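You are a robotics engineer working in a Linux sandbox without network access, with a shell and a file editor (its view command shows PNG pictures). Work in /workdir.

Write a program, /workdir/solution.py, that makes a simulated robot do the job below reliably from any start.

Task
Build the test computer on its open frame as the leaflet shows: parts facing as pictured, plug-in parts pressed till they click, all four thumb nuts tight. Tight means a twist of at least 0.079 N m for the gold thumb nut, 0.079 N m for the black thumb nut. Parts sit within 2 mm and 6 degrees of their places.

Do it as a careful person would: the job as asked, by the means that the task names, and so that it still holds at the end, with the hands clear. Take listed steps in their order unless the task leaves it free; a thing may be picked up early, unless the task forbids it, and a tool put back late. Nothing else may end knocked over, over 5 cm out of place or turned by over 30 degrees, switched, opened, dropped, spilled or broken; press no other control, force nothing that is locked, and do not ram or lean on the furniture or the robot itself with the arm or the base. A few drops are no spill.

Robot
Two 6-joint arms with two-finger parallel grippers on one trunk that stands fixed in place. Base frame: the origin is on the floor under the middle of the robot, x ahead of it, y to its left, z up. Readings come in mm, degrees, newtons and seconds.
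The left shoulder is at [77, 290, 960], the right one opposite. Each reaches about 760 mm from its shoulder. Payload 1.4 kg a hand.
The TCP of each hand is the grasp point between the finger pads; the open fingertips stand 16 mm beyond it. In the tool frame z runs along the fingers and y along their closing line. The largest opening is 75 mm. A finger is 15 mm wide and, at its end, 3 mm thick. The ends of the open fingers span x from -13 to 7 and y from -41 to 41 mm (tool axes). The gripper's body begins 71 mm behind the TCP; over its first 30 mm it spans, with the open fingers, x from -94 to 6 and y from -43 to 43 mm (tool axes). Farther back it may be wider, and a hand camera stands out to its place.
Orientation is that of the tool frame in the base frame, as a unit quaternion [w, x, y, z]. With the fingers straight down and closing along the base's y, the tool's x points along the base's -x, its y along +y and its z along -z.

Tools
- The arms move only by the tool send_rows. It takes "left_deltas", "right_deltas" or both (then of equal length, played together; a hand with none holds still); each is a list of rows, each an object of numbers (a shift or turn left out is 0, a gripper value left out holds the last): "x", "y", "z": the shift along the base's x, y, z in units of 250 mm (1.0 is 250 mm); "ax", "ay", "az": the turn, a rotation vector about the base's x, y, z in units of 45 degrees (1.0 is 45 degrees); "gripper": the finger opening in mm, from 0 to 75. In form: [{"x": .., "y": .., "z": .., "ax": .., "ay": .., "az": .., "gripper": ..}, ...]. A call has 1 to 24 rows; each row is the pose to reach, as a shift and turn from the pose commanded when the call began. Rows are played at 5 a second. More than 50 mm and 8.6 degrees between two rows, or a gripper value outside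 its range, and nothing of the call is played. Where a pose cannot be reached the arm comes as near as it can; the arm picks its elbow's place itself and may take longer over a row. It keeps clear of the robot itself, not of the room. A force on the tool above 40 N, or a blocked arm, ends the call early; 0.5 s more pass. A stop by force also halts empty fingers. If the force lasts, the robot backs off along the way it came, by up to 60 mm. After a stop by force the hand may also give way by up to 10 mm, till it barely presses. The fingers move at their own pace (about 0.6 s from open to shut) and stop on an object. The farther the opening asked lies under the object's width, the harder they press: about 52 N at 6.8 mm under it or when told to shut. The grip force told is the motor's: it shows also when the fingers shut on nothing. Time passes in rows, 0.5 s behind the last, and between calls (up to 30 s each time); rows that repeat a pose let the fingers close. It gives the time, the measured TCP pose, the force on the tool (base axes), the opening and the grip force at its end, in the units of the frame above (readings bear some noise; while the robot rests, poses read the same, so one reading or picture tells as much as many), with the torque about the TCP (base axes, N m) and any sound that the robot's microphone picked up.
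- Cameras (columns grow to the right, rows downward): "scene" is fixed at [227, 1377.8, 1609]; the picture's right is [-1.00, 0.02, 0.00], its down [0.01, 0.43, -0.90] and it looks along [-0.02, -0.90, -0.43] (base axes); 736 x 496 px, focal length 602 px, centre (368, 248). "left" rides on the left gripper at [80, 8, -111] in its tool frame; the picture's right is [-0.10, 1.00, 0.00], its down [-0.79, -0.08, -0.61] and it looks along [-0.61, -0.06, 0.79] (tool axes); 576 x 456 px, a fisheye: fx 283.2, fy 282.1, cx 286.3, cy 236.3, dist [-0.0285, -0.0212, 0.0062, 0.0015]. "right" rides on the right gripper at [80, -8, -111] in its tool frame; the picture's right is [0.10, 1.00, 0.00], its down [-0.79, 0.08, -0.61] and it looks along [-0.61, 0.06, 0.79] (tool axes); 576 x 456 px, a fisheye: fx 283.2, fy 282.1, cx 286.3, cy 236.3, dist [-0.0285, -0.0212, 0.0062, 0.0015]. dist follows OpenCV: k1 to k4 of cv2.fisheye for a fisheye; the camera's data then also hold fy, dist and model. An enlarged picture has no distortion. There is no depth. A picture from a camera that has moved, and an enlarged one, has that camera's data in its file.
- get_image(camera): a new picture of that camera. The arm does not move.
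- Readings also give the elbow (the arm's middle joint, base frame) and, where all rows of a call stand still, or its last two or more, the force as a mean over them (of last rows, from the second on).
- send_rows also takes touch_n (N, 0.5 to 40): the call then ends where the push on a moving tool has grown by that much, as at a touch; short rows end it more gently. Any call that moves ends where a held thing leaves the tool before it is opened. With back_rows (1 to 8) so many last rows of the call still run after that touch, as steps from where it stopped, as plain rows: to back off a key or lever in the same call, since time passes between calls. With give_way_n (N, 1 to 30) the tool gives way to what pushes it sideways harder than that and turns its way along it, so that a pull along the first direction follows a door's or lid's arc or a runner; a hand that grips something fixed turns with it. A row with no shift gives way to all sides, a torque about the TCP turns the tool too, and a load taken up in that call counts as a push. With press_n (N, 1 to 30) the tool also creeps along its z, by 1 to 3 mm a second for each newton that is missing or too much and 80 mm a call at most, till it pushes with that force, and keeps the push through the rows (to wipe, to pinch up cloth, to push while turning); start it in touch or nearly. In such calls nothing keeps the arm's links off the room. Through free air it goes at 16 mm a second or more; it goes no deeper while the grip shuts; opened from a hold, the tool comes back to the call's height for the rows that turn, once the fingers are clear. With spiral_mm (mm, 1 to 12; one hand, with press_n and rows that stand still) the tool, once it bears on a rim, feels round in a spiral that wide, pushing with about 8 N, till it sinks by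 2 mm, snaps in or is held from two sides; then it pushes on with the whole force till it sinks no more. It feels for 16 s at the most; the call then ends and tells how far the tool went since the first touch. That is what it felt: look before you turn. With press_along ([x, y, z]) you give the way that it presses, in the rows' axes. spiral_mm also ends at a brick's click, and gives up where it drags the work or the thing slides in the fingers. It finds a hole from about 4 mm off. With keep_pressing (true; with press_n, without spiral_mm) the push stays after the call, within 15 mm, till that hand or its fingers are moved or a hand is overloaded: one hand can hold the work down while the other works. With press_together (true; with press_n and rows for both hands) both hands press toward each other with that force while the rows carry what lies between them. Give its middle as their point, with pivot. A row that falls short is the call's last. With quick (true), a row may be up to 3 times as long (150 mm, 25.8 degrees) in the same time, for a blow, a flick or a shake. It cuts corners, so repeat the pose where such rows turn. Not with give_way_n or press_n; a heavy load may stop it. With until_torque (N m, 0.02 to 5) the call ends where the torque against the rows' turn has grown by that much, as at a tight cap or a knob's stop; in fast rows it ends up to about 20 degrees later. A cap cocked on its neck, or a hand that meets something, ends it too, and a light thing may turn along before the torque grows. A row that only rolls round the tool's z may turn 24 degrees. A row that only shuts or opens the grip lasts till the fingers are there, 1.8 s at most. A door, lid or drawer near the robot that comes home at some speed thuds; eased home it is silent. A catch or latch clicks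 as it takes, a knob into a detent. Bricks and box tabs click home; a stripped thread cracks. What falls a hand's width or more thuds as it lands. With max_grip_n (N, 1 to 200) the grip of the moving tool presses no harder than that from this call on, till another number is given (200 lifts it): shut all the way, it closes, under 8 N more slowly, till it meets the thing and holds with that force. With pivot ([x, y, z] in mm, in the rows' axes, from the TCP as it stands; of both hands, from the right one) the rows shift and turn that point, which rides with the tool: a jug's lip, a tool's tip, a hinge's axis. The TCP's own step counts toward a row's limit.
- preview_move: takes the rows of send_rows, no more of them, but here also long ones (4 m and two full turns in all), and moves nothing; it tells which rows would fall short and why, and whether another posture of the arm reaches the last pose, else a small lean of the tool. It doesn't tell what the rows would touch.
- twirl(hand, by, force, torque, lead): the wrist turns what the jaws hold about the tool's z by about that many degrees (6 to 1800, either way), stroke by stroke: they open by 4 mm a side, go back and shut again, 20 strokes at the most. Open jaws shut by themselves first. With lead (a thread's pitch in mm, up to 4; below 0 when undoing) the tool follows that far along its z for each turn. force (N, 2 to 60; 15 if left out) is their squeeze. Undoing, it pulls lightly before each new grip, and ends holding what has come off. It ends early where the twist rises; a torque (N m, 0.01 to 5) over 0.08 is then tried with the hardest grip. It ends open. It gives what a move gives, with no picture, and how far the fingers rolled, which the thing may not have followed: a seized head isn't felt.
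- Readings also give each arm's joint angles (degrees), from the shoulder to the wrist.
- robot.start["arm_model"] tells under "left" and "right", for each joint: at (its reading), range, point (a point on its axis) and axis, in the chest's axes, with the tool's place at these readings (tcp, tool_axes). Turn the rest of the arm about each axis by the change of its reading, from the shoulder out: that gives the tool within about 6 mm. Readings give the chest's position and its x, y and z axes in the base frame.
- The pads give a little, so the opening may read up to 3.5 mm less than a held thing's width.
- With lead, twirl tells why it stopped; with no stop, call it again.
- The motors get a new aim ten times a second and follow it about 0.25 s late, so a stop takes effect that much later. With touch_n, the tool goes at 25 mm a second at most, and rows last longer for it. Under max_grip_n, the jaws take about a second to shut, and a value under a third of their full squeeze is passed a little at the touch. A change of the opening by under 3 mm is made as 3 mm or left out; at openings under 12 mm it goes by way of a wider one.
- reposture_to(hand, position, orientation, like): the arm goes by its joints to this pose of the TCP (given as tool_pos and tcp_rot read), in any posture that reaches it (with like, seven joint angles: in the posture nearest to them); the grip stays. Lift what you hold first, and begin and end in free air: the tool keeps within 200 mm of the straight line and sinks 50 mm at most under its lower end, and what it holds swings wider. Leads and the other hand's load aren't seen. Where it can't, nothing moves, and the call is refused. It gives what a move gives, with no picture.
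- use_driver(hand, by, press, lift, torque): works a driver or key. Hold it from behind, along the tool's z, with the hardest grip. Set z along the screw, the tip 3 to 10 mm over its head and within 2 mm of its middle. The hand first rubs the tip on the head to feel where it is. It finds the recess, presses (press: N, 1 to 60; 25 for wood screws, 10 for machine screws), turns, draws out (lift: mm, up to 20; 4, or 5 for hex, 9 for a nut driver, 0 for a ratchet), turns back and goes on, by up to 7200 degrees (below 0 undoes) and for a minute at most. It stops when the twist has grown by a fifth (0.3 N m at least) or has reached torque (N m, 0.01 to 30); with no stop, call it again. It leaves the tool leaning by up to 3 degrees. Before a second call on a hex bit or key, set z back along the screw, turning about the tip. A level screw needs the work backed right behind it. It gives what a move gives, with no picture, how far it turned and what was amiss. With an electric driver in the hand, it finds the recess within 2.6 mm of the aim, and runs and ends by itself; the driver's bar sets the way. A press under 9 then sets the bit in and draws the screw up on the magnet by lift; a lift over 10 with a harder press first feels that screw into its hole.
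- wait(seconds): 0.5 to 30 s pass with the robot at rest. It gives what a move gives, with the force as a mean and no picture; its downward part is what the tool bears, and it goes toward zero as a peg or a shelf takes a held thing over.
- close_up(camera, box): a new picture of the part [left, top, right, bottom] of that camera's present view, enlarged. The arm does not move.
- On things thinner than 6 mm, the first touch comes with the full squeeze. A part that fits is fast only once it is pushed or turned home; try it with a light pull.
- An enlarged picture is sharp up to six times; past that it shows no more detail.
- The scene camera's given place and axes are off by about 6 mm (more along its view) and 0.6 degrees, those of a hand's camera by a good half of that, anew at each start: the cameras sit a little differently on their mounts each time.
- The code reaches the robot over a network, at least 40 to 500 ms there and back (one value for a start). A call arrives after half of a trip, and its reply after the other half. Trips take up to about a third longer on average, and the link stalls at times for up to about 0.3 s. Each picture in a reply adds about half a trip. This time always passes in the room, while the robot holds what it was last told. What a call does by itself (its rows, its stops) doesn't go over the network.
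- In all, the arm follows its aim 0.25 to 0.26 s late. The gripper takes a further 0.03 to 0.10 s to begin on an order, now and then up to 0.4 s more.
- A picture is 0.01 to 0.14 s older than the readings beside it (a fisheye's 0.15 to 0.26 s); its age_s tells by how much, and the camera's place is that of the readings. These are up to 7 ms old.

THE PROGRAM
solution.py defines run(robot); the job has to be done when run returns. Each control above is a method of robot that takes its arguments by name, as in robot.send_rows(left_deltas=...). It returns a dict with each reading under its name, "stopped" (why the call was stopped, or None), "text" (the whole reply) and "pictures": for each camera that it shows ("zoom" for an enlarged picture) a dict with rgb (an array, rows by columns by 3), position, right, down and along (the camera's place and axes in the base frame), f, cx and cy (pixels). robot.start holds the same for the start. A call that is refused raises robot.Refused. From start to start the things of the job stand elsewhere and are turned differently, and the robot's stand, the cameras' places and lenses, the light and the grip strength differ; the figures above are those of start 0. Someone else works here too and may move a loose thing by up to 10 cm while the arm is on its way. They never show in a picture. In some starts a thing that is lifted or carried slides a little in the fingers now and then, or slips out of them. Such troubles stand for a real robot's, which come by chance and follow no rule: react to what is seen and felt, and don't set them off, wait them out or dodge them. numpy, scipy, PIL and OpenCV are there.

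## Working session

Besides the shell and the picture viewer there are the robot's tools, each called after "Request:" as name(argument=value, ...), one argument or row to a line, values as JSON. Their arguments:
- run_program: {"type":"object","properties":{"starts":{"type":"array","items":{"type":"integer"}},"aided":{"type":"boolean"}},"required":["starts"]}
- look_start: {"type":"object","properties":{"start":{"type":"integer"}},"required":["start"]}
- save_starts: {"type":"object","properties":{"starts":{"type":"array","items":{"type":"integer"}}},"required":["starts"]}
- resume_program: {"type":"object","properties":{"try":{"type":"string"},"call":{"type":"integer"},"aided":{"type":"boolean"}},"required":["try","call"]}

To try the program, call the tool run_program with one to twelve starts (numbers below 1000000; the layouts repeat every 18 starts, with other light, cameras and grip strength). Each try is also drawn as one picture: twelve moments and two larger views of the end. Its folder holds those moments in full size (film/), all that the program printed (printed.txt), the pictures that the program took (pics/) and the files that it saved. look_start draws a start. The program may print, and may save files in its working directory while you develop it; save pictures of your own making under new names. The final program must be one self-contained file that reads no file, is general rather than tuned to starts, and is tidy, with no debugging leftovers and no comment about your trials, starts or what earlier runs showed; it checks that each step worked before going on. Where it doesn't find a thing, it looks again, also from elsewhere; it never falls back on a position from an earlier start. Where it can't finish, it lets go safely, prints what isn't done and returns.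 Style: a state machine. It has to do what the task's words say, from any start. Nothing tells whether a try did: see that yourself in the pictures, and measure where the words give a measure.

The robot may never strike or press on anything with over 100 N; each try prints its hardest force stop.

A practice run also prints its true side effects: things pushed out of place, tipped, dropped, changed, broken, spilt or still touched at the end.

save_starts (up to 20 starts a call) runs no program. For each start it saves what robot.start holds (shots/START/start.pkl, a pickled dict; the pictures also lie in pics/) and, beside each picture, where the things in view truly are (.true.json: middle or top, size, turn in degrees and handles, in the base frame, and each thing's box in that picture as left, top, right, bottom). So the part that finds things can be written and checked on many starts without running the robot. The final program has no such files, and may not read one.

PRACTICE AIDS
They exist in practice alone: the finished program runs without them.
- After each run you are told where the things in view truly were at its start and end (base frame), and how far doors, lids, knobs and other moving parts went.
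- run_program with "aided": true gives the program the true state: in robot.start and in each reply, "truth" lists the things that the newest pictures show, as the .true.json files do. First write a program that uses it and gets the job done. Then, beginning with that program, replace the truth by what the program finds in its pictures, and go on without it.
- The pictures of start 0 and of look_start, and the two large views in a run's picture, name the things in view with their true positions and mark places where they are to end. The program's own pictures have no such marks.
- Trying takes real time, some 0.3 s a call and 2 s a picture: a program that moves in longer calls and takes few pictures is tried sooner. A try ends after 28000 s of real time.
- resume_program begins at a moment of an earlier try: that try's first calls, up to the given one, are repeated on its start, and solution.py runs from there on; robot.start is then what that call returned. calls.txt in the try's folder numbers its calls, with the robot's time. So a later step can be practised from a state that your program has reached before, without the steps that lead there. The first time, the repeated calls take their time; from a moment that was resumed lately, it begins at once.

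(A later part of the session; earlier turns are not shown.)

```bash
cd /workdir; cat src/g_sight.py src/d_parts.py
```

```text
# --------------------------------------------------------------------- scene

def in_holder(name, height=5.0, axes=None):
    return pose(np.add(RACK_AT, (*HOLDERS[name][:2], height)), axes)


STORED = [("mainboard", pose((0, 0, 21.6)), (1.5, 1.5, 0.3, 0.3, 0.3, 1.0)),
          ("processor", pose((-150, 60, 16)), (4, 4, 0.3, 0.5, 0.5, 7)),
          ("contact frame", pose((-150, -35, 16)), (8, 5, 1.5, 1, 8, 3)),
          ("memory", in_holder("near memory", 4, ry(3.4)), (0.5, 0.5, 0.5, 0.4, 3, 0.4)),
          ("memory", in_holder("far memory", 4, ry(-3.4)), (0.5, 0.5, 0.5, 0.4, 3, 0.4)),
          ("power module", in_holder("power", 4), (0.5, 0.5, 0.5, 2, 0.5, 0.7)),
          ("drive", in_holder("drive", 4), (0.5, 1.0, 0.5, 2, 0.5, 0.7)),
          ("card", in_holder("card", 4), (0.5, 1.0, 0.5, 3, 0.5, 0.5)),
          ("cooler", in_holder("cooler", 4), (1, 1, 0.5, 1, 1, 1)),
          ("fan", in_holder("fan", 44), (1, 1, 0.5, 1, 2, 1))]
LANDMARKS = (("mainboard",), ("memory", "power module", "drive", "card"))
LOOSE = ["frame", "heat sink", "gold nut", "gold nut", "button", "black nut", "black nut"]
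STILL, STANDING = np.zeros((6, 6)), variances((0.1, 0.1, 0.02, 0.02, 0.02, 0.05))
SETTLED, NUDGED = variances((0.8, 0.8, 0.1, 0.2, 0.2, 1.5)), variances((6.0, 6.0, 0.2, 0.1, 0.1, 4.0))
SLIDING, SLIPPED = variances((0.15, 0.05, 0.15, 0.08, 0.3, 0.08)), variances((5.0, 0.7, 5.0, 2.0, 14.0, 2.0))
UNSURE, TOPPLED = variances((1.5, 0.1, 1.5, 0.3, 1.5, 0.3)), variances((3.0, 3.0, 3.0, 6.0, 6.0, 5.0))
LYING, TILTED = np.array([1.0, 1.0, 0.3, 0.5, 0.5, 1.0]), np.array([1.0, 1.0, 4.0, 8.0, 8.0, 1.0])


def across_sight(view, point):
    return np.linalg.svd((point - view.eye[:3, 3])[None])[2][1:]


def along_to(origin, ray, height):
    """Where a ray comes to a height."""
    return origin + ray * (height - origin[2]) / ray[2]


def settled(kind, frame, floor):
    """The resting pose into which a thing falls from a pose close to it."""
    best = None
    for rest, k in itertools.product(kind.rests, range(kind.repeats)):
        rest = rest @ pose(axes=rz(360 * k / kind.repeats))
        swing = frame[:3, :3] @ rest[:3, :3].T
        if best is None or swing[2, 2] > best[0]:
            best = swing[2, 2], pose(axes=rz(heading(swing))) @ rest
    lowest = kind.shape.corners[apply(frame, kind.shape.corners)[:, 2].argmin()]
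    return shifted(best[1], np.r_[(apply(frame, lowest) - apply(best[1], lowest))[:2], floor])


class Scene:
    """The bench and all that is on it, kept up to date from the hands' pictures."""

    def __init__(self, robot):
        self.belief = Belief()
        self.arms = [Arm(robot, side, self.belief) for side in ("left", "right")]
        common = np.zeros((6, len(self.belief.covariance)))
        for arm in self.arms:
            common[:, arm.calibration.slot][:, Calibration.STAND] = lever(pose((500, 0, BENCH_TOP)), arm.chain.base).T
        self.belief.covariance += common.T @ variances((40, 40, 8, 0.7, 0.7, 2.5)) @ common
        self.kinds = catalogue()
        self.mat = mat_model()
        self.bench = Thing("bench", Kind(joined([(self.mat, pose()), *trays()]), MAT, 0.0), self.belief)
        stocks = [[(self.kinds[name].shape, stored) for name, stored, _ in STORED if name in names] for names in LANDMARKS]
        self.landmarks = [Thing("tray", Kind(joined([tray, *stock]), TRAY, 0.0), self.belief) for tray, stock in zip(trays(), stocks)]
        self.fingers = Thing("fingers", Kind(hand_shape(75.0), FINGER, 0.0), self.belief)
        self.things = [Thing(name, self.kinds[name], self.belief) for name in [entry[0] for entry in STORED] + LOOSE]
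        self.computer = self.named("frame")[0]

    def named(self, name):
        return [thing for thing in self.things if thing.name == name]

    def placed(self):
        return [thing for thing in self.things if thing.local is not None]

    def homes(self, thing):
        return [self.bench.pose @ stored for name, stored, _ in STORED if name == thing.name]

    def grounded(self, thing):
        """A thing's pose, raised out of the mat or tray if it has been measured a little too low."""
        floor = min(self.bare.heights(thing.middle), BENCH_TOP + 4.0)
        return raised(thing.pose, max(floor - apply(thing.pose, thing.shape.corners)[:, 2].min(), 0.0))

    def is_loose(self, thing):
        """Whether a thing is out of the places in the trays."""
        return not any(gap(home, thing.pose)[0] < 25 and lean(thing.pose) < 25 for home in self.homes(thing))

    def distrust(self, point):
        """Has the things near a mishap measured anew when they next come into view."""
        for thing in self.placed():
            if thing.hand is None and thing is not self.computer and norm((thing.middle - point)[:2]) < thing.shape.radius + 70:
                self.belief.loosen(thing, SETTLED)
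                thing.seen = False

    def bare(self):
        shoulders = Shape([box((100, 166), (-495, 495), (840, 895), None)])
        return Relief([(self.bench.shape, self.bench.pose), (shoulders, pose())])

    def relief(self, *without, extra=()):
        things = [(thing.shape, thing.pose) for thing in self.placed() if thing.hand is None and thing not in without]
        return Relief([*things, *extra], self.bare)

    def scenery(self, *without):
        """Shapes and poses of all that a camera may see."""
        hands = [(hand_shape(round(arm.opening, 1)), arm.tool) for arm in self.arms if self.fingers not in without]
        if any(thing in self.landmarks for thing in without):
            return [(self.mat, self.bench.pose), *hands]
        return [(thing.shape, thing.pose) for thing in [self.bench, *self.placed()]
                if thing.local is not None and thing not in without] + hands

    # ---- measuring

    def match(self, arm, view, thing, change=STILL):
        """Fits a thing to a picture, as widely as the doubt about it and a change since the last look ask."""
        view.eye = arm.eye
        middle, radius = thing.middle, min(thing.shape.radius, 150.0)
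        own = thing.rows(middle)[:, thing.slot]
        rows = thing.rows(middle) - arm.calibration.eye_rows(arm.posture, middle)
        sight = middle - view.eye[:3, 3]
        noise = variances([0.08] * 3 + [math.degrees(0.08 / radius)] * 3) + own @ change @ own.T
        noise[:3, :3] += np.outer(sight, sight) * (0.14 / radius + 1.0 / radius ** 2) ** 2
        match = Match([view], thing.shape, thing.pose, self.belief.doubt(rows) + noise, self.scenery(thing)).solve()
        match.rows, match.change, match.colours = rows, change, match.colouring()
        match.quality = math.sqrt(match.support * match.colours) * (match.count >= 8)
        match.good = match.quality >= np.interp(min(match.doubt, 0.6 * match.moved + 0.5), (1.0, 4.0), (0.3, 0.42)) and match.surprise < 7.0
        return match

    def adopt(self, thing, match):
        self.belief.loosen(thing, match.change)
        self.belief.learn(match.rows, match.prior, match.twist, match.covariance)

    def measure(self, arm, view, thing, change=STILL, upset=None, least=0.0):
        """Measures a thing that may have moved a little or, if that fits clearly better, a good deal."""
        match = self.match(arm, view, thing, change)
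        if upset is not None and (match.quality < 0.62 or match.surprise > 4.0):
            wide = self.match(arm, view, thing, upset)
            match = wide if wide.good and (wide.quality > match.quality + 0.06 or not match.good) else match
        good = match.good and match.quality >= least
        trace("measure", thing.name + "*" * (match.change is upset), match, good, view, self)
        if good and not (thing.hand is arm and thing.seen and match.moved < 0.1):
            self.adopt(thing, match)
            view.eye, thing.seen = arm.eye, True
        return good

    def exposure(self, view, thing, frame=None):
        """The share of a thing that is in a picture and not hidden."""
        points = apply(thing.pose if frame is None else frame, thing.shape.edges.mean(1)[::len(thing.shape.edges) // 60 + 1])
        reach = np.linalg.norm(points - view.eye[:3, 3], axis=1)
        depth = cast(self.scenery(thing), view.eye[:3, 3], unit(points - view.eye[:3, 3]))[0]
        return np.mean(view.shows(view.project(points)) & (depth > reach - 5))

    def zoom(self, arm, points, margin=10.0):
        """An enlarged picture of some points and their surroundings."""
        lens = arm.lens
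        lens.eye = arm.eye
        pixels = lens.project(np.asarray(points))
        low, high = pixels.min(0), pixels.max(0)
        least = max(48.0 * (lens.rays((low + high) / 2) @ lens.eye[:3, 2]) ** 2, 16.0)
        half = min(max((high - low).max() / 2 + margin / lens.grain(np.mean(points, axis=0)), least), 200.0)
        middle = np.clip((low + high) / 2, half + 1, lens.size - half - 1)
        return self.picture(arm, [*(middle - half), *(middle + half)])

    def picture(self, arm, box=None):
        """A new picture, with its exposure and tint set by what is known to be in it."""
        view = arm.picture(box)
        if arm.oriented:
            pixels = np.stack(np.meshgrid(*(np.linspace(4, size - 5, 24) for size in view.size)), -1).reshape(-1, 2)
            _, colour, normal, _ = cast(self.scenery(), view.eye[:3, 3], view.rays(pixels))
            expected, seen = shaded(colour, normal), sample(view.blurred(1.5), pixels)
            good = ~np.isnan(expected[:, 0]) & (likeness(seen, expected) > 0.25) & view.shows(pixels)
            if good.sum() > 40:
                view.rgb, view.blurs = view.rgb * np.float32(np.median((expected[good] + 5) / (seen[good] + 5), axis=0)), {}
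        return view

    def look_at(self, arm, thing, change=STILL, upset=None, least=0.0):
        """Measures a thing in an enlarged picture."""
        doubt = self.belief.doubt(thing.rows(thing.middle) - arm.calibration.eye_rows(arm.posture, thing.middle)) + change
        margin = (8.0 if upset is None else 14.0) + min(1.5 * math.sqrt(np.trace(doubt[:3, :3])), 30.0)
        return self.measure(arm, self.zoom(arm, apply(thing.pose, thing.shape.corners), margin), thing, change, upset, least)

    # ---- getting to know the cameras and the bench

    def calibrate(self, arm):
        """Learns from the fingers how the camera sits, and from the mat how it tints."""
        view = arm.picture()
        pixels = np.stack(np.meshgrid(*(np.arange(0, size, 4) for size in view.size)), -1).reshape(-1, 2)
        colours = sample(view.rgb, pixels[view.rays(pixels)[:, 2] < -0.5])
        mat = colours[likeness(colours, np.array(MAT, float)) > 0.5]
        if len(mat) > 200:
            arm.gain = arm.gain * MAT / np.median(mat, axis=0)
        self.fingers.shape = hand_shape(round(arm.opening, 1))
        self.fingers.put(pose(), STILL, arm)
        tips = [(x, y * (arm.opening / 2 + 10), z) for x, z in ((7, TIP), (-30, -20)) for y in (-1, 1)]
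        return self.measure(arm, self.zoom(arm, apply(arm.tool, tips)), self.fingers)

    def orient(self, arm):
        """Finds the trays in an arm's first pictures, with the help of the parts stored on them."""
        view, board = arm.picture(), self.kinds["mainboard"]
        if self.bench.local is None:
            arm.oriented = any(self.try_bench(arm, view, pixel) for pixel in self.spots(view, board, board.marks[0], None))
            for thing, (_, stored, spread) in zip(self.things, STORED if arm.oriented else ()):
                thing.put(self.bench.pose @ stored, variances(spread))
            return
        for tray in sorted(self.landmarks, key=lambda tray: view.grain(tray.middle)):
            view.eye = arm.eye
            if self.exposure(view, tray) > 0.75 and view.grain(tray.middle) < 1.7:
                arm.oriented |= self.look_at(arm, tray, least=0.55)

    def try_bench(self, arm, view, pixel):
        """Takes a green patch for the mainboard on its tray, and sees whether that fits."""
        stored, before = STORED[0][1], self.belief.covariance.copy()
        point = view.on_level(pixel, BENCH_TOP + stored[2, 3])
        for thing in (self.bench, *self.landmarks):
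            thing.put(pose(point - stored[:3, 3]), STILL)
        self.belief.tie(across_sight(view, point) @ arm.calibration.eye_rows(arm.posture, point)[:3], np.eye(2) * 20.0 ** 2)
        if not self.look_at(arm, self.landmarks[0], least=0.58):
            self.bench.local, self.belief.covariance = None, before
            return False
        offset = arm.calibration.values[:3] * (1, 1, 0)
        for thing in (self.bench, *self.landmarks):
            thing.local = shifted(thing.local, -offset)
        for each in self.arms:
            each.calibration.values[:3] -= offset
        return True

    # ---- finding things

    def ground(self, view):
        """For a grid of pixels: the colours expected, and where nothing new can be made out."""
        grid = np.stack(np.meshgrid(*(np.arange(0, size, 2) for size in view.size)), -1)
        x, y, _ = np.moveaxis(apply(inverse(self.bench.pose), view.on_level(grid, BENCH_TOP + 20)), -1, 0)
        inside = (x > BENCH_X[0] - 60) & (x < 330) & (y > BENCH_Y[0] - 50) & (y < BENCH_Y[1] + 30) & view.shows(grid)
        expected = np.full((*inside.shape, 3), np.nan)
        _, colour, normal, _ = cast(self.scenery(), view.eye[:3, 3], view.rays(grid[inside]))
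        expected[inside] = shaded(colour, normal)
        return expected

    def spots(self, view, kind, mark, expected):
        """Pixels where a patch of a telling colour shows that nothing known accounts for, the likeliest first."""
        seen = view.blurred(0.7)[::2, ::2]
        like = likeness(seen, mark.colour)
        if expected is not None and kind.shape.radius < 20:
            like = np.maximum(like, likeness(seen, 0.75 * mark.colour + 0.25 * expected))
        mask = like > 0.4
        if expected is not None:
            known = np.isnan(expected[..., 0]) | (likeness(np.nan_to_num(expected), mark.colour) > 0.4)
            mask &= (like > likeness(seen, expected)) & ~known
        size = 1 + 2 * (kind.shape.radius > 40)
        mask = cv2.morphologyEx(mask.astype(np.uint8), cv2.MORPH_OPEN, np.ones((2, 2) if size == 1 else (size, size)))
        mask = cv2.morphologyEx(mask, cv2.MORPH_CLOSE, np.ones((size, size)))
        _, _, stats, centres = cv2.connectedComponentsWithStats(mask)
        found = []
        for cells, pixel in zip(stats[1:, cv2.CC_STAT_AREA], 2 * centres[1:]):
            area = cells * (2 * view.grain(view.on_level(pixel, BENCH_TOP + 10))) ** 2
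            if 0.1 * mark.patch < area < min(6 * kind.shape.radius ** 2, 12 * mark.patch) and view.rays(pixel)[2] < -0.25:
                found.append((abs(math.log(area / mark.patch)), pixel))
        return [pixel for _, pixel in sorted(found, key=lambda entry: entry[0])]

    def clues(self, view, thing, expected):
        """Marks and pixels worth a closer look. A thing that was lost may show any of its colours, not far from where it was."""
< truncated lines 260-293 >
...ind.rests) < 4)]
        return sorted(rated, key=lambda entry: -entry[0])[:8]

    def evidence(self, view, thing, point):
        return Evidence(view, thing.shape, self.scenery(thing), point)

    def tumbled(self, view, thing, mark, ray):
        """Rated poses of a fallen thing near a ray, which may lean on whatever is there."""
        kind, origin, ground, random = thing.kind, view.eye[:3, 3], self.relief(thing), np.random.default_rng(0)
        point = origin + ray * min(cast(self.scenery(thing), origin, ray[None])[0][0] - 8.0, 900.0)
        evidence, radius = self.evidence(view, thing, point), kind.shape.radius
        probes = kind.shape.middle + radius * np.array([UP, -UP] + [(1, 0, 0)] * (kind.repeats == 1))

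        def bettered(frames, count, spread, keep):
            jitter = random.normal(size=(count, len(frames), 6)) * spread * np.repeat((0.12 * radius, 9.0), 3)
            jitter[0], jitter[:count // 3, :, 3:5] = 0.0, 0.0
            tries = twisted(frames, placed(frames, kind.shape.middle[None])[:, 0], jitter)
            tries = ground.lowered(kind, tries.reshape(-1, 4, 4), ray)
            gains = evidence.rate(tries)[0]
            best = gains.reshape(count, -1).argmax(0) * len(frames) + np.arange(len(frames))
            best = best[spaced(placed(tries[best], probes).reshape(len(best), -1), np.argsort(-gains[best]), 0.6 * radius, keep)]
            return tries[best], gains[best]

        axes = [rz(yaw) @ rest[:3, :3] for rest in kind.rests for yaw in range(0, 360, 15)] * 3
        axes = np.concatenate([axes, Rotation.random(1200, random_state=0).as_matrix()])
        frames = np.array([pose(point - each @ mark.at, each) for each in axes])
        for stage in ((3, 1.2, 50), (30, 1.0, 24), (40, 0.7, 12), (50, 0.4, 12)):
            frames, gains = bettered(frames, *stage)
        flips = [turned_about(pose(), kind.shape.middle, flip) for flip in Rotation.create_group("O").as_matrix()]
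        frames = np.concatenate([frames, frames[0] @ np.array(flips)])
        for stage in ((24, 0.4, 10), (50, 0.2, 4)):
            frames, gains = bettered(frames, *stage)
        return [(gain, frame) for gain, frame in zip(gains, frames) if gain >= gains[0] - 0.3 * abs(gains[0])]

    def try_pose(self, arm, view, thing, frame, spread):
        """Fits a thing from a guess that was read off this picture. Gives the fit and the belief that goes with it."""
        before = self.belief.covariance.copy()
        thing.put(frame, variances(spread * (80, 80, 1, 1, 1, 10)))
        rows = thing.rows(thing.middle) - arm.calibration.eye_rows(arm.posture, thing.middle)
        self.belief.tie(across_sight(view, thing.middle) @ rows[:3], np.eye(2) * (0.06 * thing.shape.radius + 0.6) ** 2)
        match = self.match(arm, view, thing)
        match.belief, self.belief.covariance, thing.local = self.belief.covariance, before, None
        return match

    def identify(self, arm, view, thing, mark, pixel):
        """Looks whether a coloured patch is the thing, and how it lies. One that was lost may lean on something."""
        ray, fallen = view.rays(pixel), thing.last is not None and thing is not self.computer
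        guess, least = (self.tumbled, (0.15, 0.25)) if fallen else (self.guesses, (0.25, 0.35))
        guesses = guess(view, thing, mark, ray)
        trace("guess", thing.name, guesses[0][0], apply(guesses[0][1], thing.shape.middle))
        if guesses[0][0] < least[0]:
            return False
        if thing.shape.radius < 90 * view.grain(guesses[0][1][:3, 3]):
            view = self.zoom(arm, apply(guesses[0][1], thing.shape.corners), 0.5 * thing.shape.radius)
            guesses = guess(view, thing, mark, ray)
            trace("guess", thing.name, guesses[0][0], apply(guesses[0][1], thing.shape.middle))
            if guesses[0][0] < least[1]:
                return False
        if fallen and guesses[0][0] > 0.7:
            guesses += self.guesses(view, thing, mark, ray)
        return self.recognise(arm, view, thing, [frame for _, frame in guesses], 30 < thing.shape.radius < 120)

    def recognise(self, arm, view, thing, frames, tilted):
        """Takes the thing to be where it best fits a picture from some guesses, if it fits well."""
        spreads = [TILTED if tilted or gap(frame, settled(thing.kind, frame, 0.0))[1] > 3 else LYING for frame in frames]
        matches = [self.try_pose(arm, view, thing, frame, spread) for frame, spread in zip(frames, spreads)]
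        best = max(matches, key=lambda match: match.quality + 0.03 * (lean(match.frame) < 30))
        least = 0.56 if thing.shape.radius < 20 else 0.52
        if thing.last is not None:
            gain, area = np.ravel(self.evidence(view, thing, apply(best.frame, thing.shape.middle)).rate(best.frame[None]))
            least += np.interp(gain / (area + 0.05), (0.0, 0.2, 0.5, 1.2), (0.2, 0.06, 0.0, -0.05))
            trace("   cand", [(round(m.quality, 2), round(lean(m.frame))) for m in matches], gain / (area + 0.05), area, least)
        good = best.quality >= least and self.exposure(view, thing, best.frame) > 0.65
        trace("identify", thing.name, best, good, view, self)
        if good:
            self.belief.covariance, thing.local, thing.hand, thing.seen = best.belief, best.guess, None, True
            self.adopt(thing, best)
        return good

    def look_back(self, arm, thing):
        """Looks closely for a lost thing: as it last stood, back in its holder, and anywhere near."""
        view = self.zoom(arm, [(*thing.last[:2, 3], BENCH_TOP + 15)], thing.shape.radius + 50.0)
        frames = [home for home in self.homes(thing) if all(gap(home, other.pose)[0] > 10 for other in self.placed())]
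        points = apply(thing.last, thing.kind.skin)
        fall = max((points[:, 2] - self.relief().heights(points)).min(), 0.0)
        frames = [frame for frame in frames + [raised(thing.last, -fall)] * int(fall < 25) if self.exposure(view, thing, frame) > 0.65]
        if not (frames and self.recognise(arm, view, thing, frames, True)):
            self.find_missing(arm, view)

    def plainly_shown(self, view, thing):
        return view.grain(thing.middle) < 0.25 + 0.1 * min(thing.shape.radius, 14.0) and self.exposure(view, thing) > 0.7

    def looks_right(self, view, thing):
        """Whether the colours in a wide picture are much as the thing should make them."""
        jitter = np.random.default_rng(0).normal(size=(60, 6)) * (2.5, 2.5, 0.5, 0, 0, 1)
        pattern = Pattern(view, thing.shape, thing.pose, self.scenery(thing))
        return pattern.rate(twisted(thing.pose, thing.middle, jitter)).max() > 0.42

    def scan(self, arm):
        """Takes a wide picture, checks what is known against it and looks in it for what is missing."""
        view = self.picture(arm)
        for thing in sorted(self.things, key=lambda thing: -thing.shape.radius):
            if thing.local is not None and thing.hand is None and self.plainly_shown(view, thing):
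                if not (thing.seen and self.looks_right(view, thing)):
                    if not self.look_at(arm, thing, SETTLED if thing.seen else STILL, NUDGED if thing.seen else None, 0.38):
                        thing.forget()
                    view.eye = arm.eye
        self.find_missing(arm, view)

    def find_missing(self, arm, view):
        expected = None
        for thing in sorted(self.things, key=lambda thing: -thing.shape.radius):
            if thing.local is None:
                expected = self.ground(view) if expected is None else expected
                if any(self.identify(arm, view, thing, *clue) for clue in self.clues(view, thing, expected)):
                    expected, view.eye = None, arm.eye


# --------------------------------------------------------------------- kinds

class Pinch:
    """Two opposite faces for the fingers: their middle, the direction across them and their measures."""

    def __init__(self, middle, across, width, length, height, bites=(7.0, 13.0, 22.0), up=UP):
        self.middle, self.across, self.width = np.array(middle, float), np.array(across, float), width
        self.face = np.array([np.cross(up, across), up], float)
        self.size, self.bites = np.array([length, height], float), bites


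class Mark:
    """A telling colour of a shape, where it is and about how much of it shows."""

    def __init__(self, shape, colour):
        marked = [solid for solid in shape.solids if np.abs(solid.colour - colour).max() < 25]
        areas = np.array([ConvexHull(solid.corners).area for solid in marked])
        self.colour, self.patch = colour, min(areas.sum() / 4, 1.5 * shape.radius ** 2)
        self.at = marked[areas.argmax()].corners.mean(0) if areas.max() > 0.4 * areas.sum() else shape.middle


class Kind:
    """A sort of thing: its shape, telling colours, weight in newtons, how often it repeats round z and where to press it."""

    def __init__(self, shape, colours, weight, pinches=(), repeats=1, centre=None, rests=None, crown=(0, 0)):
        self.shape, self.weight, self.pinches, self.repeats = shape, weight, pinches, repeats
        self.marks = [Mark(shape, colour) for colour in np.reshape(colours, (-1, 3)).astype(float)]
        self.centre = shape.middle if centre is None else np.array(centre, float)
        self.rests = rests or self.find_rests()
        above = np.array([(*crown, 150.0)]) + [(x, y, 0) for x in (-3, 0, 3) for y in (-3, 0, 3)]
        self.crown = np.array([*crown, 150 - min(150, *(shape.cast(point, -UP[None])[0][0] for point in above))])

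    def skin(self):
        """Points on its outside, for checking that it is carried clear."""
        hull = ConvexHull(self.shape.corners)
        sides = self.shape.corners[np.vstack([hull.simplices[:, :2], hull.simplices[:, 1:], hull.simplices[:, ::2]])]
        points = np.vstack([self.shape.corners[hull.vertices], points_along(sides, 6.0)[0]])
        return points[spaced(points, range(len(points)), 9.0, 400)]

    def stands(self):
        """The poses in which it may be left. A small thing may also be left leaning, to fall onto its foot."""
        turns = [pose(axes=rz(angle)) for angle in range(0, 360, 360 // min(self.repeats, 4))]
        stands = [rest @ each for rest in self.rests for each in ([pose()] if rest[2, 2] > 0.99 else turns) if rest[2, 2] > -0.9]
        leaning = [pose(axes=turn(21.0 * rz(angle)[:, 0])) for angle in range(0, 360, 90) if self.shape.radius < 20]
        return stands, [raised(frame, -apply(frame, self.shape.corners)[:, 2].min()) for frame in leaning]

    def find_rests(self):
        """The poses in which it lies firmly on a level top, upright ones first."""
        hull = ConvexHull(self.shape.corners)
        rests, seen = [], []
        for plane in sorted(hull.equations, key=lambda plane: plane[2]):
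            down = plane[:3]
            key = np.r_[down[2], math.hypot(*down[:2]) * np.exp(1j * self.repeats * math.atan2(down[1], down[0]))]
            if any(np.abs(key - other).max() < 0.1 for other in seen):
                continue
            hinge = np.cross(down, -UP) if abs(down[2]) < 0.9999 else np.array([1.0, 0.0, 0.0])
            rest = pose(axes=turn(unit(hinge) * math.degrees(math.acos(np.clip(-down[2], -1, 1)))))
            centre, corners = apply(rest, self.centre), apply(rest, self.shape.corners)
            floor = corners[:, 2].min()
            foot = cv2.convexHull(corners[corners[:, 2] < floor + 0.1, :2].astype(np.float32))
            if cv2.pointPolygonTest(foot, tuple(centre[:2]), True) > 0.09 * (centre[2] - floor):
                seen.append(key)
                rests.append(shifted(rest, (-centre[0], -centre[1], -floor)))
        return rests


ALONG_X, ALONG_Y = (1, 0, 0), (0, 1, 0)


def square_pinches(width, zs):
    return [Pinch((0, 0, sum(zs) / 2), across, width, width, zs[1] - zs[0]) for across in (ALONG_X, ALONG_Y)]


def nut_kind(colour):
    pinches = [Pinch((0, 0, 6.8), rz(angle)[:, 0], 13.5, 13.5, 13.5, (7.0, 10.0)) for angle in range(0, 180, 15)]
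    return Kind(nut_model(colour), colour, 0.1, pinches, 16)


def catalogue():
    spacers = [Pinch((x, y, PLATE_TOP + 5), rz(angle)[:, 0], 8.5, 9, 10, (7.5,)) for x, y in STUDS for angle in (0, 60, 120)]
    cooler = [Pinch((0, 0, 70.6), ALONG_X, 35.8, 79.8, 70.3), *square_pinches(37, (0, 13)),
              *(Pinch((0, y, 70.6), UP, 70.3, 50, 35.8, (9.0, 13.0), ALONG_X) for y in (-6, 0, 6)),
              *(Pinch((x, side * 41.8, 39), ALONG_Y, 3, 26, 14, (10.0, 12.0)) for x in (-28, -30, -32) for side in (1, -1))]
    card = [Pinch((-11, 7.5, 41), ALONG_Y, 16.7, 109, 50), Pinch((-11, 8.3, 41.1), UP, 49.8, 50, 15, (11.0,), ALONG_Y),
            Pinch((0, 0, 34), UP, 68, 50, 3.4, (6.2,), ALONG_Y)]
    processor = [*(Pinch((0, 0, 2.3), across, 40, 26, 4.7, (4.0,)) for across in (ALONG_X, ALONG_Y)),
                 Pinch((0, 0, 2.35), UP, 4.7, 37, 37, (11.0,), ALONG_X)]
    contact_frame = [Pinch((0, 0, 3.5), ALONG_X, 54, 50, 7, (6.0, 8.0)),
                     *(Pinch((0, side * 45, 3.5), ALONG_X, 18, 12, 7, (6.0, 8.0)) for side in (1, -1)),
                     *(Pinch((side * 23, 0, 3.5), UP, 7, 50, 8, (9.0,), ALONG_X) for side in (1, -1))]
    return {
        "frame": Kind(frame_model(), (60, 61, 61), 24.0, spacers),
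        "mainboard": Kind(board_model(), GREEN, 3.4, [Pinch((-53.5, 0, 3.5), ALONG_X, 27.3, 50, 7, (6.0,))], centre=(15, 0, 5)),
        "gold nut": nut_kind(GOLD),
        "black nut": nut_kind(BLACK),
        "processor": Kind(processor_model(), (SILVER, GREEN, SCARLET), 0.3, processor),
        "contact frame": Kind(contact_frame_model(), RED, 0.3, contact_frame, 2),
        "heat sink": Kind(heat_sink_model(), (34, 57, 96), 0.1, square_pinches(20, (0, 17.9)), 4, (0, 0, 7)),
        "power module": Kind(power_model(), ((175, 148, 50), GREY), 0.3, [Pinch((-8, 0.2, 24), ALONG_Y, 8.1, 30, 25),
                                                                          Pinch((0, 0, 5.5), ALONG_X, 50, 8, 11, (6.5,))]),
        "memory": Kind(memory_model(), (94, 72, 140), 0.3, [Pinch((0, 0, 20), ALONG_X, 7, 129, 24),
                                                            Pinch((0, 0, 16.4), UP, 32.8, 50, 6.8, (5.8,), ALONG_X)]),
        "cooler": Kind(cooler_model(), (COPPER, BLACK), 2.5, cooler, centre=(-3, 0, 52)),
        "fan": Kind(fan_model(), (46, 48, 48), 0.8, [Pinch((0, 0, 0), ALONG_X, 25, 80, 80)],
                    rests=[pose((0, 0, 40)), *(pose((0, 0, 12.5), ry(angle)) for angle in (90, -90))]),
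        "button": Kind(button_model(), BLACK, 0.1, square_pinches(16, (0.8, 17.1)), 4),
        "drive": Kind(drive_model(), (70, 126, 130), 0.6, [Pinch((0, 0, 50), ALONG_Y, 7, 70, 100),
                                                           Pinch((0, 0, 40), ALONG_X, 70, 7, 50, (6.0,))]),
        "card": Kind(card_model(), ((128, 60, 62), BLACK), 1.5, card, crown=(0, 9.5)),
    }
```

```bash
cd /workdir; sed -n 1,290p src/h_plan.py
```

```text
# ------------------------------------------------------------------ clearance

def sheet(corners, step):
    """Points spread over a quadrilateral."""
    a, b, c, d = np.array(corners, float)
    rows = np.linspace(0, 1, math.ceil(max(norm(d - a), norm(c - b)) / step) + 1)
    ends = [(a + share * (d - a), b + share * (c - b)) for share in rows]
    return np.vstack([np.linspace(first, last, math.ceil(norm(last - first) / step) + 1) for first, last in ends])


def skin(solid, step):
    """Points spread over the sides of a solid."""
    under, over = np.split(solid.corners, 2)
    sides = [(under[k - 1], under[k], over[k], over[k - 1]) for k in range(len(under))]
    points = np.vstack([sheet(side, step) for side in sides + ([under, over] if len(under) == 4 else [])])
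    return points[spaced(points, range(len(points)), step / 2, len(points))]


class Glove:
    """Points on a shut hand, with the way each moves as it opens and the extra margin that it needs."""

    def __init__(self):
        groups = []
        for side in (1, -1):
            for k, (first, second) in enumerate(zip(FINGER_LEVELS, FINGER_LEVELS[1:])):
                for face in (2, 3):
                    corners = [(x, side * ring[face], ring[0]) for ring, xs in ((first, (first[1], 6.6)), (second, (6.6, second[1])))
                               for x in xs]
                    groups.append((sheet(corners, 5.0 + 5 * k), side, k * (face - 2)))
            groups.append((sheet([(x, side * 25, z) for x, z in ((-94, -52), (7, -52), (7, -66), (-94, -66))], 14), side, 2))
        groups += [(skin(solid, 20.0), 0, 3) for solid in hand_body()]
        self.points = np.vstack([points for points, _, _ in groups])
        self.sides = np.concatenate([np.full(len(points), side) for points, side, _ in groups])
        self.extras = np.concatenate([np.full(len(points), extra) for points, _, extra in groups])
        self.few = np.unique(np.r_[ConvexHull(self.points + np.outer(self.sides, (0, 15, 0))).vertices])
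        self.basis = np.c_[self.points, np.ones(len(self.points)), self.sides / 2].T.astype(np.float32)

    def at(self, tools, openings, chosen=slice(None)):
        frames = np.concatenate([tools[:, :3], tools[:, :3, 1:2] * openings[:, None, None]], 2, dtype=np.float32)
        basis = self.basis[:, chosen]
        return (frames.reshape(-1, 5) @ basis).reshape(len(tools), 3, basis.shape[1]).swapaxes(1, 2)


GLOVE = Glove()


class Relief:
    """The heights of a scene on a millimetre grid, widened by growing margins."""

    CORNER, SIZE = np.array([150, -750]), np.array([850, 1500])
    WIDER, HIGHER = (1, 3, 5, 8, 12, 17), np.array([0.6, 1.0, 1.2, 4.0, 8.0, 12.0])
    GAPS = np.array([2.7, 4.7, 6.7])

    def __init__(self, things, base=None):
        self.plain = np.full(self.SIZE, BENCH_TOP - 200, np.float32) if base is None else base.plain.copy()
        for shape, frame in things:
            for solid in shape.solids:
                self.stamp(solid, frame)

    def maps(self):
        maps, heights = [], self.plain
        for step in range(1, self.WIDER[-1] + 1):
            heights = cv2.dilate(heights, cv2.getStructuringElement(cv2.MORPH_RECT if step % 2 else cv2.MORPH_CROSS, (3, 3)))
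            if step in self.WIDER:
                maps.append(heights + np.float32(self.HIGHER[len(maps)]))
        return np.stack(maps)

    def stamp(self, solid, frame):
        corners = apply(frame, solid.corners)[:, :2] - self.CORNER
        low, high = (np.clip(limit, 0, self.SIZE).astype(int) for limit in (corners.min(0), corners.max(0) + 2))
        normals = solid.normals @ frame[:3, :3].T
        offsets = solid.offsets + normals @ frame[:3, 3] + 0.5 * np.hypot(normals[:, 0], normals[:, 1])
        x, y = (np.arange(a, b) + corner for a, b, corner in zip(low, high, self.CORNER))
        rise = np.where(np.abs(normals[:, 2]) < 1e-5, 1e-5, normals[:, 2])
        bounds = (offsets - np.multiply.outer(x, normals[:, 0])[:, None] - np.multiply.outer(y, normals[:, 1])) / rise
        top, bottom = bounds[..., rise > 0].min(-1), bounds[..., rise < 0].max(-1)
        patch = self.plain[low[0]:high[0], low[1]:high[1]]
        np.maximum(patch, np.where(top >= bottom, top, -np.inf), out=patch)

    @classmethod
    def cells(cls, points):
        x, y = (np.clip(points[..., k] + float(0.5 - cls.CORNER[k]), 0, float(cls.SIZE[k] - 1)).astype(np.int32) for k in (0, 1))
        return x * int(cls.SIZE[1]) + y

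    def spaces(self, low, high):
        """For each cell, the distance to the nearest one whose height over the bench lies outside a range."""
        inside = (self.plain > BENCH_TOP + low) & (self.plain < BENCH_TOP + high)
        return cv2.distanceTransform(inside.astype(np.uint8), cv2.DIST_L2, 5)

    def heights(self, points):
        return self.plain.take(self.cells(points))

    def lowered(self, kind, frames, ray):
        """Poses moved along a ray until they touch the ground."""
        frames, points = frames.copy(), placed(frames, kind.skin)
        for way in (ray / ray[2], ray / ray[2], UP):
            shifts = np.outer((self.heights(points) - points[..., 2]).max(1), way)
            frames[:, :3, 3] += shifts
            points += shifts[:, None]
        return frames

    def clear(self, points, margins):
        layers = np.minimum(margins, len(self.WIDER) - 1).astype(np.int32) * self.plain.size
        return (points[..., 2] >= self.maps.take(self.cells(points) + layers)).all(-1)

    def under(self, motors):
        """Whether it stays below the wrist's housings."""
        points = motors[..., None, :] + np.array([(16, 0, -23), (-16, 0, -23), (0, 16, -23), (0, -16, -23)])
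        return (points[..., 2] >= self.maps[-1].take(self.cells(points))).all((-1, -2))

    def room(self, tools, widths, grades=3):
        """For each hand pose, the widest of the finger gaps that is clear from above; -1 for none."""
        room, left = np.full(len(tools), -1), np.arange(len(tools))
        for grade, finger_gap in enumerate(self.GAPS[:grades]):
            for chosen in (GLOVE.few, slice(None)):
                fits = [self.clear(GLOVE.at(tools[part], np.minimum(widths[part] + 2 * finger_gap, 75), chosen),
                                   GLOVE.extras[chosen] + grade) for part in np.array_split(left, len(left) // 300 + 1)]
                left = left[np.concatenate(fits)]
            room[left] = grade
        return room


# --------------------------------------------------------------------- grasps

STAND_OFF = 55.0
SHUT_TIPS = oblong((-5.9, 6.6), (-2.8, 2.8), TIP)


def backed(distance):
    """The step of a hand back along its fingers."""
    return pose((0, 0, -distance))


class Grasps:
    """Tool poses in a thing's own frame, with the widths that the fingers meet, a cost and the widest finger gap for each."""

    def __init__(self, frames, widths, costs, rooms=None):
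        self.frames, self.widths, self.costs = np.array(frames), np.array(widths, float), np.array(costs, float)
        self.rooms = np.full(len(self.costs), 2) if rooms is None else np.array(rooms)

    def some(self, chosen):
        return Grasps(self.frames[chosen], self.widths[chosen], self.costs[chosen], self.rooms[chosen])


def grasps_at(pinch, kind):
    """Frame, width and cost of the ways to put the pads on two faces."""
    face, half = pinch.face, pinch.size / 2
    pad = np.array([(x, z) for z in np.arange(0.5, 27, 1.0) for x in np.arange(6.1, -5.9 - 0.87 * z, -1.0)])
    anchors = [np.zeros(2)] + [sign * half * axis * 0.7 for axis in np.eye(2)[half > 26] for sign in (1, -1)]
    for anchor, angle in itertools.product(anchors, np.radians(np.arange(0, 360, 15))):
        way = np.array([math.sin(angle), -math.cos(angle)])
        behind = (half + np.sign(way) * anchor) / (np.abs(way) + 1e-9)
        entry = int(behind[1] <= behind[0])
        for bite, flip in itertools.product(pinch.bites, (1, -1)):
            axes = np.c_[np.cross(flip * pinch.across, way @ face), flip * pinch.across, way @ face]
            tip = anchor + way * ((bite - 6.3 * abs(way[1 - entry])) / abs(way[entry]) - behind[entry])
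            touching = tip + np.outer(pad[:, 0], face @ axes[:, 0]) - np.outer(pad[:, 1], way)
            touching = touching[(np.abs(touching) <= half).all(1)]
            if bite < pinch.size[entry] + 3 and len(touching) >= 30:
                arm = norm(face @ (kind.centre - pinch.middle) - touching.mean(0))
                cost = (36 + 0.12 * arm * min(kind.weight, 4.0) + 0.25 * arm) / math.sqrt(min(len(touching), 300)) - 2.0
                yield pose(pinch.middle + (tip - TIP * way) @ face, axes), pinch.width, cost


def own_rooms(shape, frames, widths):
    """For each grasp, the widest of the finger gaps with which the hand slips over a shape; -1 for none."""
    rooms = np.full(len(frames), -1)
    for grade, finger_gap in enumerate(Relief.GAPS):
        good = np.flatnonzero(rooms == grade - 1)
        for back in (0, 12, 26, 45):
            points = GLOVE.at(frames[good] @ backed(back), np.minimum(widths[good] + 2 * finger_gap, 75))
            owner, spot = np.nonzero(((points > shape.low - 8) & (points < shape.high + 8)).all(-1))
            touch = [shape.distance(points[owner[part], spot[part]]) < 0.4 + 2.0 * GLOVE.extras[spot[part]]
                     for part in np.array_split(np.arange(len(owner)), len(owner) // 5000 + 1)]
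            good = np.delete(good, owner[np.concatenate(touch)])
        rooms[good] = grade
    return rooms


@functools.lru_cache(maxsize=None)
def grasps_of(kind):
    """The grasps that the hand can slip over the thing along its fingers."""
    grasps = Grasps(*zip(*(grasp for pinch in kind.pinches for grasp in grasps_at(pinch, kind))))
    grasps.rooms = own_rooms(kind.shape, grasps.frames, grasps.widths)
    return grasps.some(grasps.rooms >= 0)


def one_grasp(kind, frame, width):
    return Grasps([frame], [width], [0.0], np.maximum(own_rooms(kind.shape, frame[None], np.array([width])), 0))


def crowding(grasps):
    """For all pairs of grasps, a cost for the two hands' closeness; infinite where they would meet."""
    grid, corner, step = hand_field()
    result, extras = np.zeros((len(grasps.frames),) * 2), GLOVE.extras[::3]
    points = GLOVE.at(grasps.frames, grasps.widths + 14, slice(None, None, 3))
    for k, (frame, width) in enumerate(zip(grasps.frames, grasps.widths)):
        local = apply(inverse(frame), points)
        local[..., 1] = np.abs(local[..., 1]) - (width / 2 + 7) * (local[..., 2] > -66)
        cells = np.clip(np.rint((local - corner) / step), 0, np.array(grid.shape) - 1).astype(int)
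        spare = grid[tuple(np.moveaxis(cells, -1, 0))] - 7.0 - 3.0 * extras
        result[k] = np.where(spare.min(1) > 0, np.maximum(16.0 - spare[:, extras == 3].min(1), 0) / 5, np.inf)
    return result + result.T


@functools.lru_cache(maxsize=None)
def hand_field():
    """Distances from a shut hand on a grid."""
    corner, step = np.array([-140.0, -60.0, -240.0]), 4.0
    cells = np.stack(np.meshgrid(np.arange(72), np.arange(40), np.arange(76), indexing="ij"), -1)
    shape = hand_shape(0.0)
    return np.array([shape.distance(corner + step * layer.reshape(-1, 3)) for layer in cells]).reshape(72, 40, 76), corner, step


# ---------------------------------------------------------------------- routes

SHALLOWER = np.array([0.0, 1.5, 3.0])


class Move:
    """What to do next with a thing: the arm, its grasp, the thing's pose and the opening to come or go with."""

    def __init__(self, action, arm, grasp, width, place, opening, cost, shift=None):
        self.action, self.arm, self.grasp, self.width = action, arm, grasp, width
        self.place, self.opening, self.cost, self.shift = place, opening, cost, shift


def towed(thing, point, shift, steps=6):
    """The poses of a thing on the bench while one of its points is moved along."""
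    frames, frame, gyration = [], thing.pose, 0.57 * thing.shape.radius
    for k in range(steps):
        arm = (point + k * shift / steps - apply(frame, thing.kind.centre)) * (1, 1, 0)
        swing = math.degrees(np.cross(arm, shift / steps)[2] / (arm @ arm + gyration ** 2))
        frame = shifted(turned_about(frame, point + k * shift / steps, rz(swing)), shift / steps)
        frames.append(frame)
    return np.array(frames)


def off_trunk(tools):
    """Whether the wrist and the camera keep away from the robot's body."""
    return (placed(tools, np.array([-WRIST_TO_TCP, (95.0, 0.0, -120.0)]))[..., 0] > (170, 200)).all(-1)


class Planner:
    """Finds the cheapest way to bring a thing to a goal, regrasping it on the bench or in the air where needed."""

    REGRASP, HANDOVER = 12.0, 10.0

    def __init__(self, scene):
        self.scene, self.arms = scene, scene.arms

    def reach_costs(self, arm, tools, relief):
        """How awkward tool poses are for an arm; infinite where it can't take them."""
        q = arm.calibration.roughly(tools)
        room = leeway(q)
        good = (room > 1.0) & off_trunk(tools)
        good[good] = relief.under(arm.chain.motors(tools[good], q[good]))
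        return np.where(good, 16.0 / (np.maximum(room, 0) + 2.0) + (np.maximum(60.0 - q[..., 2], 0) / 14) ** 2, np.inf)

    def standing_costs(self, grasps, places, relief, upright=1.0, care=1.0, steep=0.4):
        """Cost and finger room for each place, arm and grasp, for a thing that is taken or left from above."""
        tools = places[:, None] @ grasps.frames
        costs = np.full((len(places), 2, len(grasps.frames)), np.inf)
        where = np.nonzero(tools[..., 2, 2] < -steep)
        tools = tools[where]
        above = tools.copy()
        above[:, 2, 3] += 25.0
        spare = np.array([arm.calibration.leeway(above) for arm in self.arms])
        reach = np.where(spare > -2, [self.reach_costs(arm, tools, relief) for arm in self.arms] + 0.4 * np.maximum(4 - spare, 0), np.inf)
        room = np.full(len(tools), -1)
        useful = np.isfinite(reach).any(0)
        room[useful] = np.minimum(relief.room(tools[useful], grasps.widths[where[1]][useful]), grasps.rooms[where[1]][useful])
        tilt = np.degrees(np.arccos(-np.maximum(tools[:, 2, 2], -1)))
        costs[where[0], :, where[1]] = (care * reach + np.array([2.5, 0.8, 0.0, np.inf])[room] + upright * (tilt / 35) ** 2
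                                        + (upright - 1) * (tilt / 35) ** 4).T
        rooms = np.zeros((len(places), len(grasps.frames)), int)
        rooms[where] = room
        return costs, rooms

    def taking_costs(self, grasps, places, relief, whole):
        """The same for a hand that comes and goes along its fingers. whole: the scene with the thing itself."""
        costs, rooms = self.standing_costs(grasps, places, relief, steep=0.12)
        place, index = np.nonzero(np.isfinite(costs).any(1))
        tools = places[place] @ grasps.frames[index] @ backed(STAND_OFF)
        free = (whole.room(tools, grasps.widths[index] + 2 * Relief.GAPS[rooms[place, index]], 1) >= 0) & off_trunk(tools)
        costs[place, :, index] += np.where([free & (arm.calibration.leeway(tools) > 0) for arm in self.arms], 0.0, np.inf).T
        return costs, rooms
```

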